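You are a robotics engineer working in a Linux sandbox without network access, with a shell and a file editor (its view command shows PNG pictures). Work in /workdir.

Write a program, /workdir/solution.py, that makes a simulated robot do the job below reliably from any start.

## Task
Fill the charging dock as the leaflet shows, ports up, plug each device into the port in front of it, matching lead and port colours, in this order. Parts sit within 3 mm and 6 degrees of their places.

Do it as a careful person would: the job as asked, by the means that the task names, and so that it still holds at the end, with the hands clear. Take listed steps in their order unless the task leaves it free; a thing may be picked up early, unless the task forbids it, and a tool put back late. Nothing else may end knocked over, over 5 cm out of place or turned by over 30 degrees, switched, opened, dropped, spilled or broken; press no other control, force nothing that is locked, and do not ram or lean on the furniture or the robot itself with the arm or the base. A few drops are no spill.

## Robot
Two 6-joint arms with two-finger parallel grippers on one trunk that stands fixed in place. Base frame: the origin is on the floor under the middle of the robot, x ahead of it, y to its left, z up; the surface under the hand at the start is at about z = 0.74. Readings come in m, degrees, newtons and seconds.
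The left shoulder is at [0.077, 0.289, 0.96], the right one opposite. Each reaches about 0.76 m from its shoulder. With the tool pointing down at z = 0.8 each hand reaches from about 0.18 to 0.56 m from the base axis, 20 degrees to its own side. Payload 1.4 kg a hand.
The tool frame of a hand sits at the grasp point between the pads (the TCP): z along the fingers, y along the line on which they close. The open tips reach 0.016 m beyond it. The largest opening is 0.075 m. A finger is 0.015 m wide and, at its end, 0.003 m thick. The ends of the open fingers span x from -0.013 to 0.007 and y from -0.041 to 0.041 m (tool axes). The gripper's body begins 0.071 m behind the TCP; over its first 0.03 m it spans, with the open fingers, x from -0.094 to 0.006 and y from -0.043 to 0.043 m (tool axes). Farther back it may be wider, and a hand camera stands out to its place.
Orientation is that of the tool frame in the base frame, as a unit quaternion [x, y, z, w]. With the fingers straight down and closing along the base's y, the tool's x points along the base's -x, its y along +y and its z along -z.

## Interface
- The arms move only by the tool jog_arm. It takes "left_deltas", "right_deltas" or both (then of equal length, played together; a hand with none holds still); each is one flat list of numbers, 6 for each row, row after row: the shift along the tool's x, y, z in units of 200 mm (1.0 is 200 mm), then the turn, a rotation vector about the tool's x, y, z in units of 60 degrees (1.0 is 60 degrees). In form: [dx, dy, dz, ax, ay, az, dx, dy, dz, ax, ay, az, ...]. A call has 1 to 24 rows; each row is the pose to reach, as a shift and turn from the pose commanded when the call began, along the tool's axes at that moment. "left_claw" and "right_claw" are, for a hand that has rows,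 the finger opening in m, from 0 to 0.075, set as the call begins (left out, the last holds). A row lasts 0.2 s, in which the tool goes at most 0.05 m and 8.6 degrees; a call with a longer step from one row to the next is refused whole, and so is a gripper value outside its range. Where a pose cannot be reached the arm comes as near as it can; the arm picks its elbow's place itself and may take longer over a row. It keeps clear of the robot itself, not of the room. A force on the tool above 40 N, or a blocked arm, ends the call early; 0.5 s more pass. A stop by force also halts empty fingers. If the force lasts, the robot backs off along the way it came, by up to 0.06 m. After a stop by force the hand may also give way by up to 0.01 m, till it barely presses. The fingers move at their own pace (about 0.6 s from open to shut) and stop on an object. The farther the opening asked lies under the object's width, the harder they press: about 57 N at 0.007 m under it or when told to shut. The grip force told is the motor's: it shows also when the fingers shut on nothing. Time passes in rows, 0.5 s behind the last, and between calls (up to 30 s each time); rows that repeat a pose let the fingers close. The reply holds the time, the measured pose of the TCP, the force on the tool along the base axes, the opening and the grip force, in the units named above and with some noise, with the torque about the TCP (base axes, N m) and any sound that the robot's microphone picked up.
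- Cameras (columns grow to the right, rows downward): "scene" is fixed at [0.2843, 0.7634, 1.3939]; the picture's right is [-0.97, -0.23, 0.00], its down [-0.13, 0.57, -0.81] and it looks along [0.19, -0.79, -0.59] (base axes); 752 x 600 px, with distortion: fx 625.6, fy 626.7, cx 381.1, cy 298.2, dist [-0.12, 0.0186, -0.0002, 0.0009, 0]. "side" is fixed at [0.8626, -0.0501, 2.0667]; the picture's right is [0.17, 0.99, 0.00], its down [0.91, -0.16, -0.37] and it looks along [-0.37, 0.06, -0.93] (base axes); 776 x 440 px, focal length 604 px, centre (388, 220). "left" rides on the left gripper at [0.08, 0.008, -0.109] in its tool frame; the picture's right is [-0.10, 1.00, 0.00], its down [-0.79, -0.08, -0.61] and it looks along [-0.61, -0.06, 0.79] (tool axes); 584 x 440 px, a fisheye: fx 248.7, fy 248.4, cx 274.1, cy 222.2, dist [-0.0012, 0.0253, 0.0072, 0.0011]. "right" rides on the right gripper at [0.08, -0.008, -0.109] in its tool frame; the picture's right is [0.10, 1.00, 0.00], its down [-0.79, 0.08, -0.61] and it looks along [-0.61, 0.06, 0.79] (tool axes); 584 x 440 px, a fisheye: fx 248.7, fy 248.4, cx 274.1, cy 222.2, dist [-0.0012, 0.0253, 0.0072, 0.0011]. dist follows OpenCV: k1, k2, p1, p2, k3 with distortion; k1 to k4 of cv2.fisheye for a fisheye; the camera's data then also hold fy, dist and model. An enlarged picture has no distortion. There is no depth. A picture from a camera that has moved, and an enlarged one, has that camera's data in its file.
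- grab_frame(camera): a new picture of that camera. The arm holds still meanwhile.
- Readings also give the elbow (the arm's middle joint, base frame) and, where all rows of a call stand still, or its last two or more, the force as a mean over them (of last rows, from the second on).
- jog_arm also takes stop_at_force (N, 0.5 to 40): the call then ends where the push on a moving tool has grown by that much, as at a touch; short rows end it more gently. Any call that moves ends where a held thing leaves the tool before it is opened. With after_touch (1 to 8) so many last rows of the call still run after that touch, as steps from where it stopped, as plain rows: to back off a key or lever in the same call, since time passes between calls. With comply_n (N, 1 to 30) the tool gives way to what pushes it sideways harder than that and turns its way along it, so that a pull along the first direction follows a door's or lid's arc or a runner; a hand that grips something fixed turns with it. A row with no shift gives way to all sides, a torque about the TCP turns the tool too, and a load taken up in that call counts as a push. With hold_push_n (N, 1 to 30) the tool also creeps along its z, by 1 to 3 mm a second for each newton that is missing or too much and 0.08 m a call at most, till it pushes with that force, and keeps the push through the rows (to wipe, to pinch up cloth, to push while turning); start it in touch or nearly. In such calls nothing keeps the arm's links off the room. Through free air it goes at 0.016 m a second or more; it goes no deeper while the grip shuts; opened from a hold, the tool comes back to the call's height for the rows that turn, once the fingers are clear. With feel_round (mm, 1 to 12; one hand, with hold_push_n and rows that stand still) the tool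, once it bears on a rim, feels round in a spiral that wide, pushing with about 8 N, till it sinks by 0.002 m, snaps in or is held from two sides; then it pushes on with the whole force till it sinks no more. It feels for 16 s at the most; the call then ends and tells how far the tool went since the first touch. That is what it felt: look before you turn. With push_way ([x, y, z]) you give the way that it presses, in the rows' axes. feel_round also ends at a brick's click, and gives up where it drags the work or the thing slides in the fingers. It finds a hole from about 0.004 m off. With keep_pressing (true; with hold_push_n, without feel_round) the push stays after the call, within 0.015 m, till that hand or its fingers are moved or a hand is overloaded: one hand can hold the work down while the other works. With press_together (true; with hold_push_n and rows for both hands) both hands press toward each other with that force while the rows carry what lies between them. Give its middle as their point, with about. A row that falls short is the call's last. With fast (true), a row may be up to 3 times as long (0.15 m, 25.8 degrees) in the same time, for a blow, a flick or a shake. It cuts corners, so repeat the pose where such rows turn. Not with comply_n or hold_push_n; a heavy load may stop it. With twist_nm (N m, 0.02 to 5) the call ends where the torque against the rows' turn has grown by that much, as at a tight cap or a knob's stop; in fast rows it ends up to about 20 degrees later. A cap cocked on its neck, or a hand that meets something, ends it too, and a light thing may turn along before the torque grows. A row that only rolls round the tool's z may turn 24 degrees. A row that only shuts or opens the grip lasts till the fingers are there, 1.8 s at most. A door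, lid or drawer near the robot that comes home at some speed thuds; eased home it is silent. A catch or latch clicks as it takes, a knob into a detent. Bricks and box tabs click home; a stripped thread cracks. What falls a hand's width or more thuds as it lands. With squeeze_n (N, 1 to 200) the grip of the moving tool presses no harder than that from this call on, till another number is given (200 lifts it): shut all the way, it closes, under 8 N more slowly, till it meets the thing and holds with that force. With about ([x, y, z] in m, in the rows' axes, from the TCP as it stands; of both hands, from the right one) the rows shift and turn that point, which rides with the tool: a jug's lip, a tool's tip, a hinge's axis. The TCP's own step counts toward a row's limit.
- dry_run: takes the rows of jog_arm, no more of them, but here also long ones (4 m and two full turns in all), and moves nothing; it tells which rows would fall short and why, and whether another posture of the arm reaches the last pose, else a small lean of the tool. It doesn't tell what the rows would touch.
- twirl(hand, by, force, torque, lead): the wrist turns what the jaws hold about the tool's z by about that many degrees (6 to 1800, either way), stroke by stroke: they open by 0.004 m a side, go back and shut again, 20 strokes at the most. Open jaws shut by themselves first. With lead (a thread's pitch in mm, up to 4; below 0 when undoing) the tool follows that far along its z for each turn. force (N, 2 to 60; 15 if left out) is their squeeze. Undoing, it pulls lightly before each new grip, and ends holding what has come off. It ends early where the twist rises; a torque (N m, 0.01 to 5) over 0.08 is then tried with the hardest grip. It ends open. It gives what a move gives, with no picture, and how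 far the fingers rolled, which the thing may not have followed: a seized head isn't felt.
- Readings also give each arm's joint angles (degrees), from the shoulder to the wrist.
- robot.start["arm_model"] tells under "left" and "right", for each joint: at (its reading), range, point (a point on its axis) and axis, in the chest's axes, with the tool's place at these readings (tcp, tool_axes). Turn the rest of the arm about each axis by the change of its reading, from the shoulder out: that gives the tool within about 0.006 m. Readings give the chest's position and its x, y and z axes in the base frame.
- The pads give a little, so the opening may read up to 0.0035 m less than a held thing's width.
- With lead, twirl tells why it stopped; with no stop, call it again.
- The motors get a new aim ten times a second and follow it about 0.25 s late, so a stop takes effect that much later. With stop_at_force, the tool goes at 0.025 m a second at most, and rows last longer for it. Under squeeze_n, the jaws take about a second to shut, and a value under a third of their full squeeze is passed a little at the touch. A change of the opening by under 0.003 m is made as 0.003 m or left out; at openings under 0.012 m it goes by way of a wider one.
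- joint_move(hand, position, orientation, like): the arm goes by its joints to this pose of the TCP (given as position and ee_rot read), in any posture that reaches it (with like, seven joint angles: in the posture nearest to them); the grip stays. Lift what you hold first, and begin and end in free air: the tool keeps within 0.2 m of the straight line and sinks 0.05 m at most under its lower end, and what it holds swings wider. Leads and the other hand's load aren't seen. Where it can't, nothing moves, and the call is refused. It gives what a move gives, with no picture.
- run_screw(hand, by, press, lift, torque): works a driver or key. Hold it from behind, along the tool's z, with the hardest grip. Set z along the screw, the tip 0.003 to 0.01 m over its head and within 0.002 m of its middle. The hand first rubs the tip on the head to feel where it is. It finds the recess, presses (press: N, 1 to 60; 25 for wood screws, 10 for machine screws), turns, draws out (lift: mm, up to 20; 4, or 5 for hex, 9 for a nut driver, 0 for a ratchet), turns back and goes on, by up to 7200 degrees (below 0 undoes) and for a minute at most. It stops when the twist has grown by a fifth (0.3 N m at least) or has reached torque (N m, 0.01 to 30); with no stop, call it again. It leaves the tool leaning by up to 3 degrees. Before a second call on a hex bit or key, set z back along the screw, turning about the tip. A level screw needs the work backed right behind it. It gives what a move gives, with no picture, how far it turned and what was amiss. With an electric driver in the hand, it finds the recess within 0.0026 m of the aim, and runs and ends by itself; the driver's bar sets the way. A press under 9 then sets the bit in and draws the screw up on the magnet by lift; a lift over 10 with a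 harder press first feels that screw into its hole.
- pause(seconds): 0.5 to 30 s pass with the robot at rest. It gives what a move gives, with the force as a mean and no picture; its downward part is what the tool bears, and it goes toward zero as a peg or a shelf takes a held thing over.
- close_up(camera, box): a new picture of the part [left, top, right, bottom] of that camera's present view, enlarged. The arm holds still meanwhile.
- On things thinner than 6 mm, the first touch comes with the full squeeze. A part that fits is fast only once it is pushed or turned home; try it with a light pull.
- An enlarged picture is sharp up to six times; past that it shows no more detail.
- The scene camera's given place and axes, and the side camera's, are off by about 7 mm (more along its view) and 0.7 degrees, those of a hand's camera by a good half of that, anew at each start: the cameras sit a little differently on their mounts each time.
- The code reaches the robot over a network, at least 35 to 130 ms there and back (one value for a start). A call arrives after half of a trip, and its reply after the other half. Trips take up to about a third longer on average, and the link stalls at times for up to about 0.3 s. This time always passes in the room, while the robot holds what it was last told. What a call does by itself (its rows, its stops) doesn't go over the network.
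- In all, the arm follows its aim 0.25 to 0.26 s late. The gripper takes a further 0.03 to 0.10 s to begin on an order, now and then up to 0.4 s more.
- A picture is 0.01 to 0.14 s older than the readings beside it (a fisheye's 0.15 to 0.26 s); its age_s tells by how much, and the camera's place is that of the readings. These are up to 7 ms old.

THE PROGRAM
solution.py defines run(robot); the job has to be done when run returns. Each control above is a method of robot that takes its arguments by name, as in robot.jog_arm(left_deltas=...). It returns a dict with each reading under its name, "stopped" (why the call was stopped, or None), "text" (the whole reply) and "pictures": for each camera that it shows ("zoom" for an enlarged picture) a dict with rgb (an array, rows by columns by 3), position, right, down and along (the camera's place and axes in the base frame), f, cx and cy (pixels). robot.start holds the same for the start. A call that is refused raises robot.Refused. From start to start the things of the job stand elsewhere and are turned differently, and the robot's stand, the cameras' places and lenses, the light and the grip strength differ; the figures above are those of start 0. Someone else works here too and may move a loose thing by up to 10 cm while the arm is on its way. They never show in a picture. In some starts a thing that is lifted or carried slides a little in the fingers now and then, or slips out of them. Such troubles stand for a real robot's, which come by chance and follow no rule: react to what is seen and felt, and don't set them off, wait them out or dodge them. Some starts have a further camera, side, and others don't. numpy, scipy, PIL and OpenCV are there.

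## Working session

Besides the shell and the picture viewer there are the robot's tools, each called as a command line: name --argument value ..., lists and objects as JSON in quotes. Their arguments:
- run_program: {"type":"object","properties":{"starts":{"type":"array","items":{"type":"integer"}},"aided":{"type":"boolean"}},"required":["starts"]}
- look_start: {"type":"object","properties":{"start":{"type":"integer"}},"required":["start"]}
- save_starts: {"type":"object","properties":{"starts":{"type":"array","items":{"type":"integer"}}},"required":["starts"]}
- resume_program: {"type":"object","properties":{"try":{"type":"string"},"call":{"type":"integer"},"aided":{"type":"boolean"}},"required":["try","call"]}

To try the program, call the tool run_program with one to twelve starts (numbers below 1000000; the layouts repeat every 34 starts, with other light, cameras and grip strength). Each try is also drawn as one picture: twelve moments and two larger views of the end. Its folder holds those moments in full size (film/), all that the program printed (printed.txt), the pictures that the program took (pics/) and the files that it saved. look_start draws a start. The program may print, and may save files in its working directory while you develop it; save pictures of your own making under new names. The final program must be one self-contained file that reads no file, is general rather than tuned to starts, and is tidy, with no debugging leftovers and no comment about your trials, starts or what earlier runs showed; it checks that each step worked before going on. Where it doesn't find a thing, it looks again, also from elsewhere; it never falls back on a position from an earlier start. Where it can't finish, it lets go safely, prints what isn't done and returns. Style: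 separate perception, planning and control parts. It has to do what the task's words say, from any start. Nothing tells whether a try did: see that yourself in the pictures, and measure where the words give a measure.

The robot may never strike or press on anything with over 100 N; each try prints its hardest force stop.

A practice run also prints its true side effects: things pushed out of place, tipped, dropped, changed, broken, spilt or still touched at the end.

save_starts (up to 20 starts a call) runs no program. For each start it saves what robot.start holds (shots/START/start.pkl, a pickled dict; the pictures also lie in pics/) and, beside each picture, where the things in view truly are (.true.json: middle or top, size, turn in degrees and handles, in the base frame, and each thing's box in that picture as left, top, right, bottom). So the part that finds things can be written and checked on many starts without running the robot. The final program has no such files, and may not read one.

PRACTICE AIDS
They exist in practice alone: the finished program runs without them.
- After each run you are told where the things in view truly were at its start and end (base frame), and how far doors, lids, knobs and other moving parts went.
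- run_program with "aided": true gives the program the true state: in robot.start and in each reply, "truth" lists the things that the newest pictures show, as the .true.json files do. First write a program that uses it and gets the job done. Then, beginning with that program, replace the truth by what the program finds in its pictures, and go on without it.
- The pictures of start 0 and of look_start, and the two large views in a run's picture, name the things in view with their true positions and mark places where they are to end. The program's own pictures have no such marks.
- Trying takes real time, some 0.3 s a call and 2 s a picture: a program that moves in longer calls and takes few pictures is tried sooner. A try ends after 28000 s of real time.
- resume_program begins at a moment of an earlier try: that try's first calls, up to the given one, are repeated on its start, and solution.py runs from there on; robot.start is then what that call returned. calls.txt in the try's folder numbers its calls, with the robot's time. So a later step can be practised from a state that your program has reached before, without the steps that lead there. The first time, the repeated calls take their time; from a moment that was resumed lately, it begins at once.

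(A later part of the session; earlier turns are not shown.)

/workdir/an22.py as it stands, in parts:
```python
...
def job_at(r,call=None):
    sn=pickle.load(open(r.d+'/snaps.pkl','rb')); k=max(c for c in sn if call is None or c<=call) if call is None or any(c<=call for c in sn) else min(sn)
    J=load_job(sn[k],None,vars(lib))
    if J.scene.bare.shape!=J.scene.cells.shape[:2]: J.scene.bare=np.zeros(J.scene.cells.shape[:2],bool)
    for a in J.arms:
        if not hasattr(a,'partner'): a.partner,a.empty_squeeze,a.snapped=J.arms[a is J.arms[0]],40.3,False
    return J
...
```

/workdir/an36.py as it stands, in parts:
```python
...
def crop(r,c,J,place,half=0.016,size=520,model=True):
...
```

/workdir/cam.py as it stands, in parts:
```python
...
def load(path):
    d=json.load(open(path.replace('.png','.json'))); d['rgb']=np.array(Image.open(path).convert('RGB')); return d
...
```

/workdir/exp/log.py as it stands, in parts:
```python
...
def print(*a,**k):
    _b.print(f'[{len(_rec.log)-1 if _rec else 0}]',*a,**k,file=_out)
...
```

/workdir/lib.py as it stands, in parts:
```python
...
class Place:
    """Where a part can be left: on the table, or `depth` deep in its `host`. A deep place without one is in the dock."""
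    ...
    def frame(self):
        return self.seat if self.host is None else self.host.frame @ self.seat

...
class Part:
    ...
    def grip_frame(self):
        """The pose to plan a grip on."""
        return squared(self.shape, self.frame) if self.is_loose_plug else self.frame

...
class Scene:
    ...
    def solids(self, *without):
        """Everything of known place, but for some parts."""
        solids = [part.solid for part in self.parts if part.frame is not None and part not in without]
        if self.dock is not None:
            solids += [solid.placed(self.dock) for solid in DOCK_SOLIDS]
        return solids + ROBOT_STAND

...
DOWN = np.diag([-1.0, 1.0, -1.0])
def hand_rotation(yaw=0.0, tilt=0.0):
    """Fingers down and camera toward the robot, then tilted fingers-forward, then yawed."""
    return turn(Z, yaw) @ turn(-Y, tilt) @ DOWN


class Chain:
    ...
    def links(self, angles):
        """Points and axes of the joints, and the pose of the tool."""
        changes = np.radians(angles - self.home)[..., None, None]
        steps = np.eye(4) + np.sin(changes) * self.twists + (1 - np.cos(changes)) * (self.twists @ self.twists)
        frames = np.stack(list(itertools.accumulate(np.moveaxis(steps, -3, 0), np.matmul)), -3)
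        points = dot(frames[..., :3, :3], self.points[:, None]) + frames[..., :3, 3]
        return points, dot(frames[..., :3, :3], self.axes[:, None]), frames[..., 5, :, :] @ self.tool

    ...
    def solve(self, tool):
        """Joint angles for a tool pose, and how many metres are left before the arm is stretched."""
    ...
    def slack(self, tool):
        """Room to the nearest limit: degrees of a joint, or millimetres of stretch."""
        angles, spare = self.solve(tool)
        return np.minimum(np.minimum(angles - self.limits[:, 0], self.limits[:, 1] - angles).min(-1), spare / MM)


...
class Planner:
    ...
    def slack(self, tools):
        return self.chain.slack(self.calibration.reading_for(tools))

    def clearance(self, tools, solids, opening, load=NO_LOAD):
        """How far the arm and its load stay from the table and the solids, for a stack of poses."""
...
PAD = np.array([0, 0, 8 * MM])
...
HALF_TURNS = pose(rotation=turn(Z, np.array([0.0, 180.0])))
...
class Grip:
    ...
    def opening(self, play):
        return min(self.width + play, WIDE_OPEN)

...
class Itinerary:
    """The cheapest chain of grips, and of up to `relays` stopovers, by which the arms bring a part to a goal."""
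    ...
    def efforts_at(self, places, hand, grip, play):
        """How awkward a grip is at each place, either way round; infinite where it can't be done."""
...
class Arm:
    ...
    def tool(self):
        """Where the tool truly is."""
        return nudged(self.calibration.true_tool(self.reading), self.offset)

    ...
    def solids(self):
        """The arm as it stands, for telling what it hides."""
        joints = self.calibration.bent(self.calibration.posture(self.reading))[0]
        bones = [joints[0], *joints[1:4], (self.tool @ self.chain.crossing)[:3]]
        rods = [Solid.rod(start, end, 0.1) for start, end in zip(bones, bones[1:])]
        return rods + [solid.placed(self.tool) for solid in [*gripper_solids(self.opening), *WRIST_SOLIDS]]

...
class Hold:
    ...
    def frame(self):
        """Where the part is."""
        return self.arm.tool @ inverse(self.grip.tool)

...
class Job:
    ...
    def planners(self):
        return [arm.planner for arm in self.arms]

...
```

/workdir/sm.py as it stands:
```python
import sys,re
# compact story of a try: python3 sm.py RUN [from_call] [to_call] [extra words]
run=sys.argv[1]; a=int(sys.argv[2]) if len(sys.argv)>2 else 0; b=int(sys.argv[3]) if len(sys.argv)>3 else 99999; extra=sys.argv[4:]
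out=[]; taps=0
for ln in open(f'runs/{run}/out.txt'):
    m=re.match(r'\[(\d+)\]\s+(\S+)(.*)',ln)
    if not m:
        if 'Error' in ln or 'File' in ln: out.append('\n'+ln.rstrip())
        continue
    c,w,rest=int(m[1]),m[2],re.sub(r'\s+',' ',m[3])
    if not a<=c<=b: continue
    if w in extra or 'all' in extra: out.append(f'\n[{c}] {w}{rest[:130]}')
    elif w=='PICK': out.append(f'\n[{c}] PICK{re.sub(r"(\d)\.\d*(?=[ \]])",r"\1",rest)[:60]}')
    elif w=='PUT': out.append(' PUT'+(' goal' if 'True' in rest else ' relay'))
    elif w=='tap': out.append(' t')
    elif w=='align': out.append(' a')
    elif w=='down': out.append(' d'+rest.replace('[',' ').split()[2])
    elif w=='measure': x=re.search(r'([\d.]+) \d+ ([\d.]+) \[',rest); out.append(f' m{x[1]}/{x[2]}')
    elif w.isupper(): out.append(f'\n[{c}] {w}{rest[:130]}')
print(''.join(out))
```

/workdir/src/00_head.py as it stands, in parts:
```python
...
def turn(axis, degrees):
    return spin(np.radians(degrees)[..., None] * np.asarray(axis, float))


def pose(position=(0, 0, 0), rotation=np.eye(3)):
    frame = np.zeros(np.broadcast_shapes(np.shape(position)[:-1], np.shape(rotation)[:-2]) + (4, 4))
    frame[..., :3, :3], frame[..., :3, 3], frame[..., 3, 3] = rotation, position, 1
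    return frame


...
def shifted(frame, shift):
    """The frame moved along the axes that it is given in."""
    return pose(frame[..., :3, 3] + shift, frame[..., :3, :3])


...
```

resume_program --try "018_start20" --call 421

```text
start 20: the program ran to its end; ended at 2256 s after 774 calls; force stops 0; side effects: cd yellow lead is still touched; picture: runs/023_start20/film.png
truly, at the start (base frame, m): dock divider middle [0.424, 0.295, 0.775], turned -118.0 degrees; dock divider middle [0.408, 0.263, 0.775], turned -118.0 degrees; dock divider middle [0.391, 0.231, 0.775], turned -118.0 degrees; dock divider middle [0.374, 0.199, 0.775], turned -118.0 degrees; dock divider middle [0.358, 0.167, 0.775], turned -118.0 degrees; small phone middle [0.341, 0.135, 0.807], turned -118.0 degrees; big battery pack middle [0.553, 0.284, 0.792], turned 154.0 degrees; slim battery pack middle [0.558, 0.49, 0.786], turned -166.0 degrees; pocket speaker middle [0.652, 0.027, 0.78], turned 17.0 degrees; short red lead middle [0.257, -0.26, 0.742]; wide red plug middle [0.286, -0.163, 0.744], turned -27.0 degrees; narrow red plug middle [0.319, -0.181, 0.744], turned -27.0 degrees; short white lead middle [0.666, -0.224, 0.742]; wide white plug middle [0.646, -0.124, 0.744], turned 1.0 degrees; narrow white plug middle [0.684, -0.125, 0.744], turned 1.0 degrees; short blue lead middle [0.465, -0.346, 0.742]
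truly, at the end (base frame, m): dock divider middle [0.502, -0.113, 0.79], turned -90.0 degrees; dock divider middle [0.502, -0.056, 0.79], turned -90.0 degrees; dock divider middle [0.502, 0.0, 0.79], turned -90.0 degrees; dock divider middle [0.502, 0.055, 0.79], turned -90.0 degrees; dock divider middle [0.502, 0.112, 0.79], turned 90.0 degrees; small phone middle [0.502, 0.084, 0.816], turned -90.0 degrees; big battery pack middle [0.502, 0.028, 0.806], turned 90.0 degrees; slim battery pack middle [0.502, -0.028, 0.8], turned 90.0 degrees; pocket speaker middle [0.502, -0.084, 0.794], turned -91.0 degrees; short red lead middle [0.48, 0.073, 0.851]; wide red plug middle [0.432, 0.084, 0.785], turned 91.0 degrees; narrow red plug middle [0.502, 0.084, 0.888], turned -90.0 degrees; short white lead middle [0.441, -0.186, 0.757]; wide white plug middle [0.37, -0.267, 0.749], turned 72.0 degrees; narrow white plug middle [0.366, -0.065, 0.749], turned 41.0 degrees; short blue lead middle [0.399, -0.102, 0.79]
            ~~~~~~~~~~~~~~~~~~~^^^^^^^^^^^^^^^^^^^^^^^^^^^
  File "solution.py", line 2784, in call
    if _tm.time()-_T0>_LIMIT: raise KeyboardInterrupt
                              ^^^^^^^^^^^^^^^^^^^^^^^
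KeyboardInterrupt
[774] real 1706 cpu 226
```

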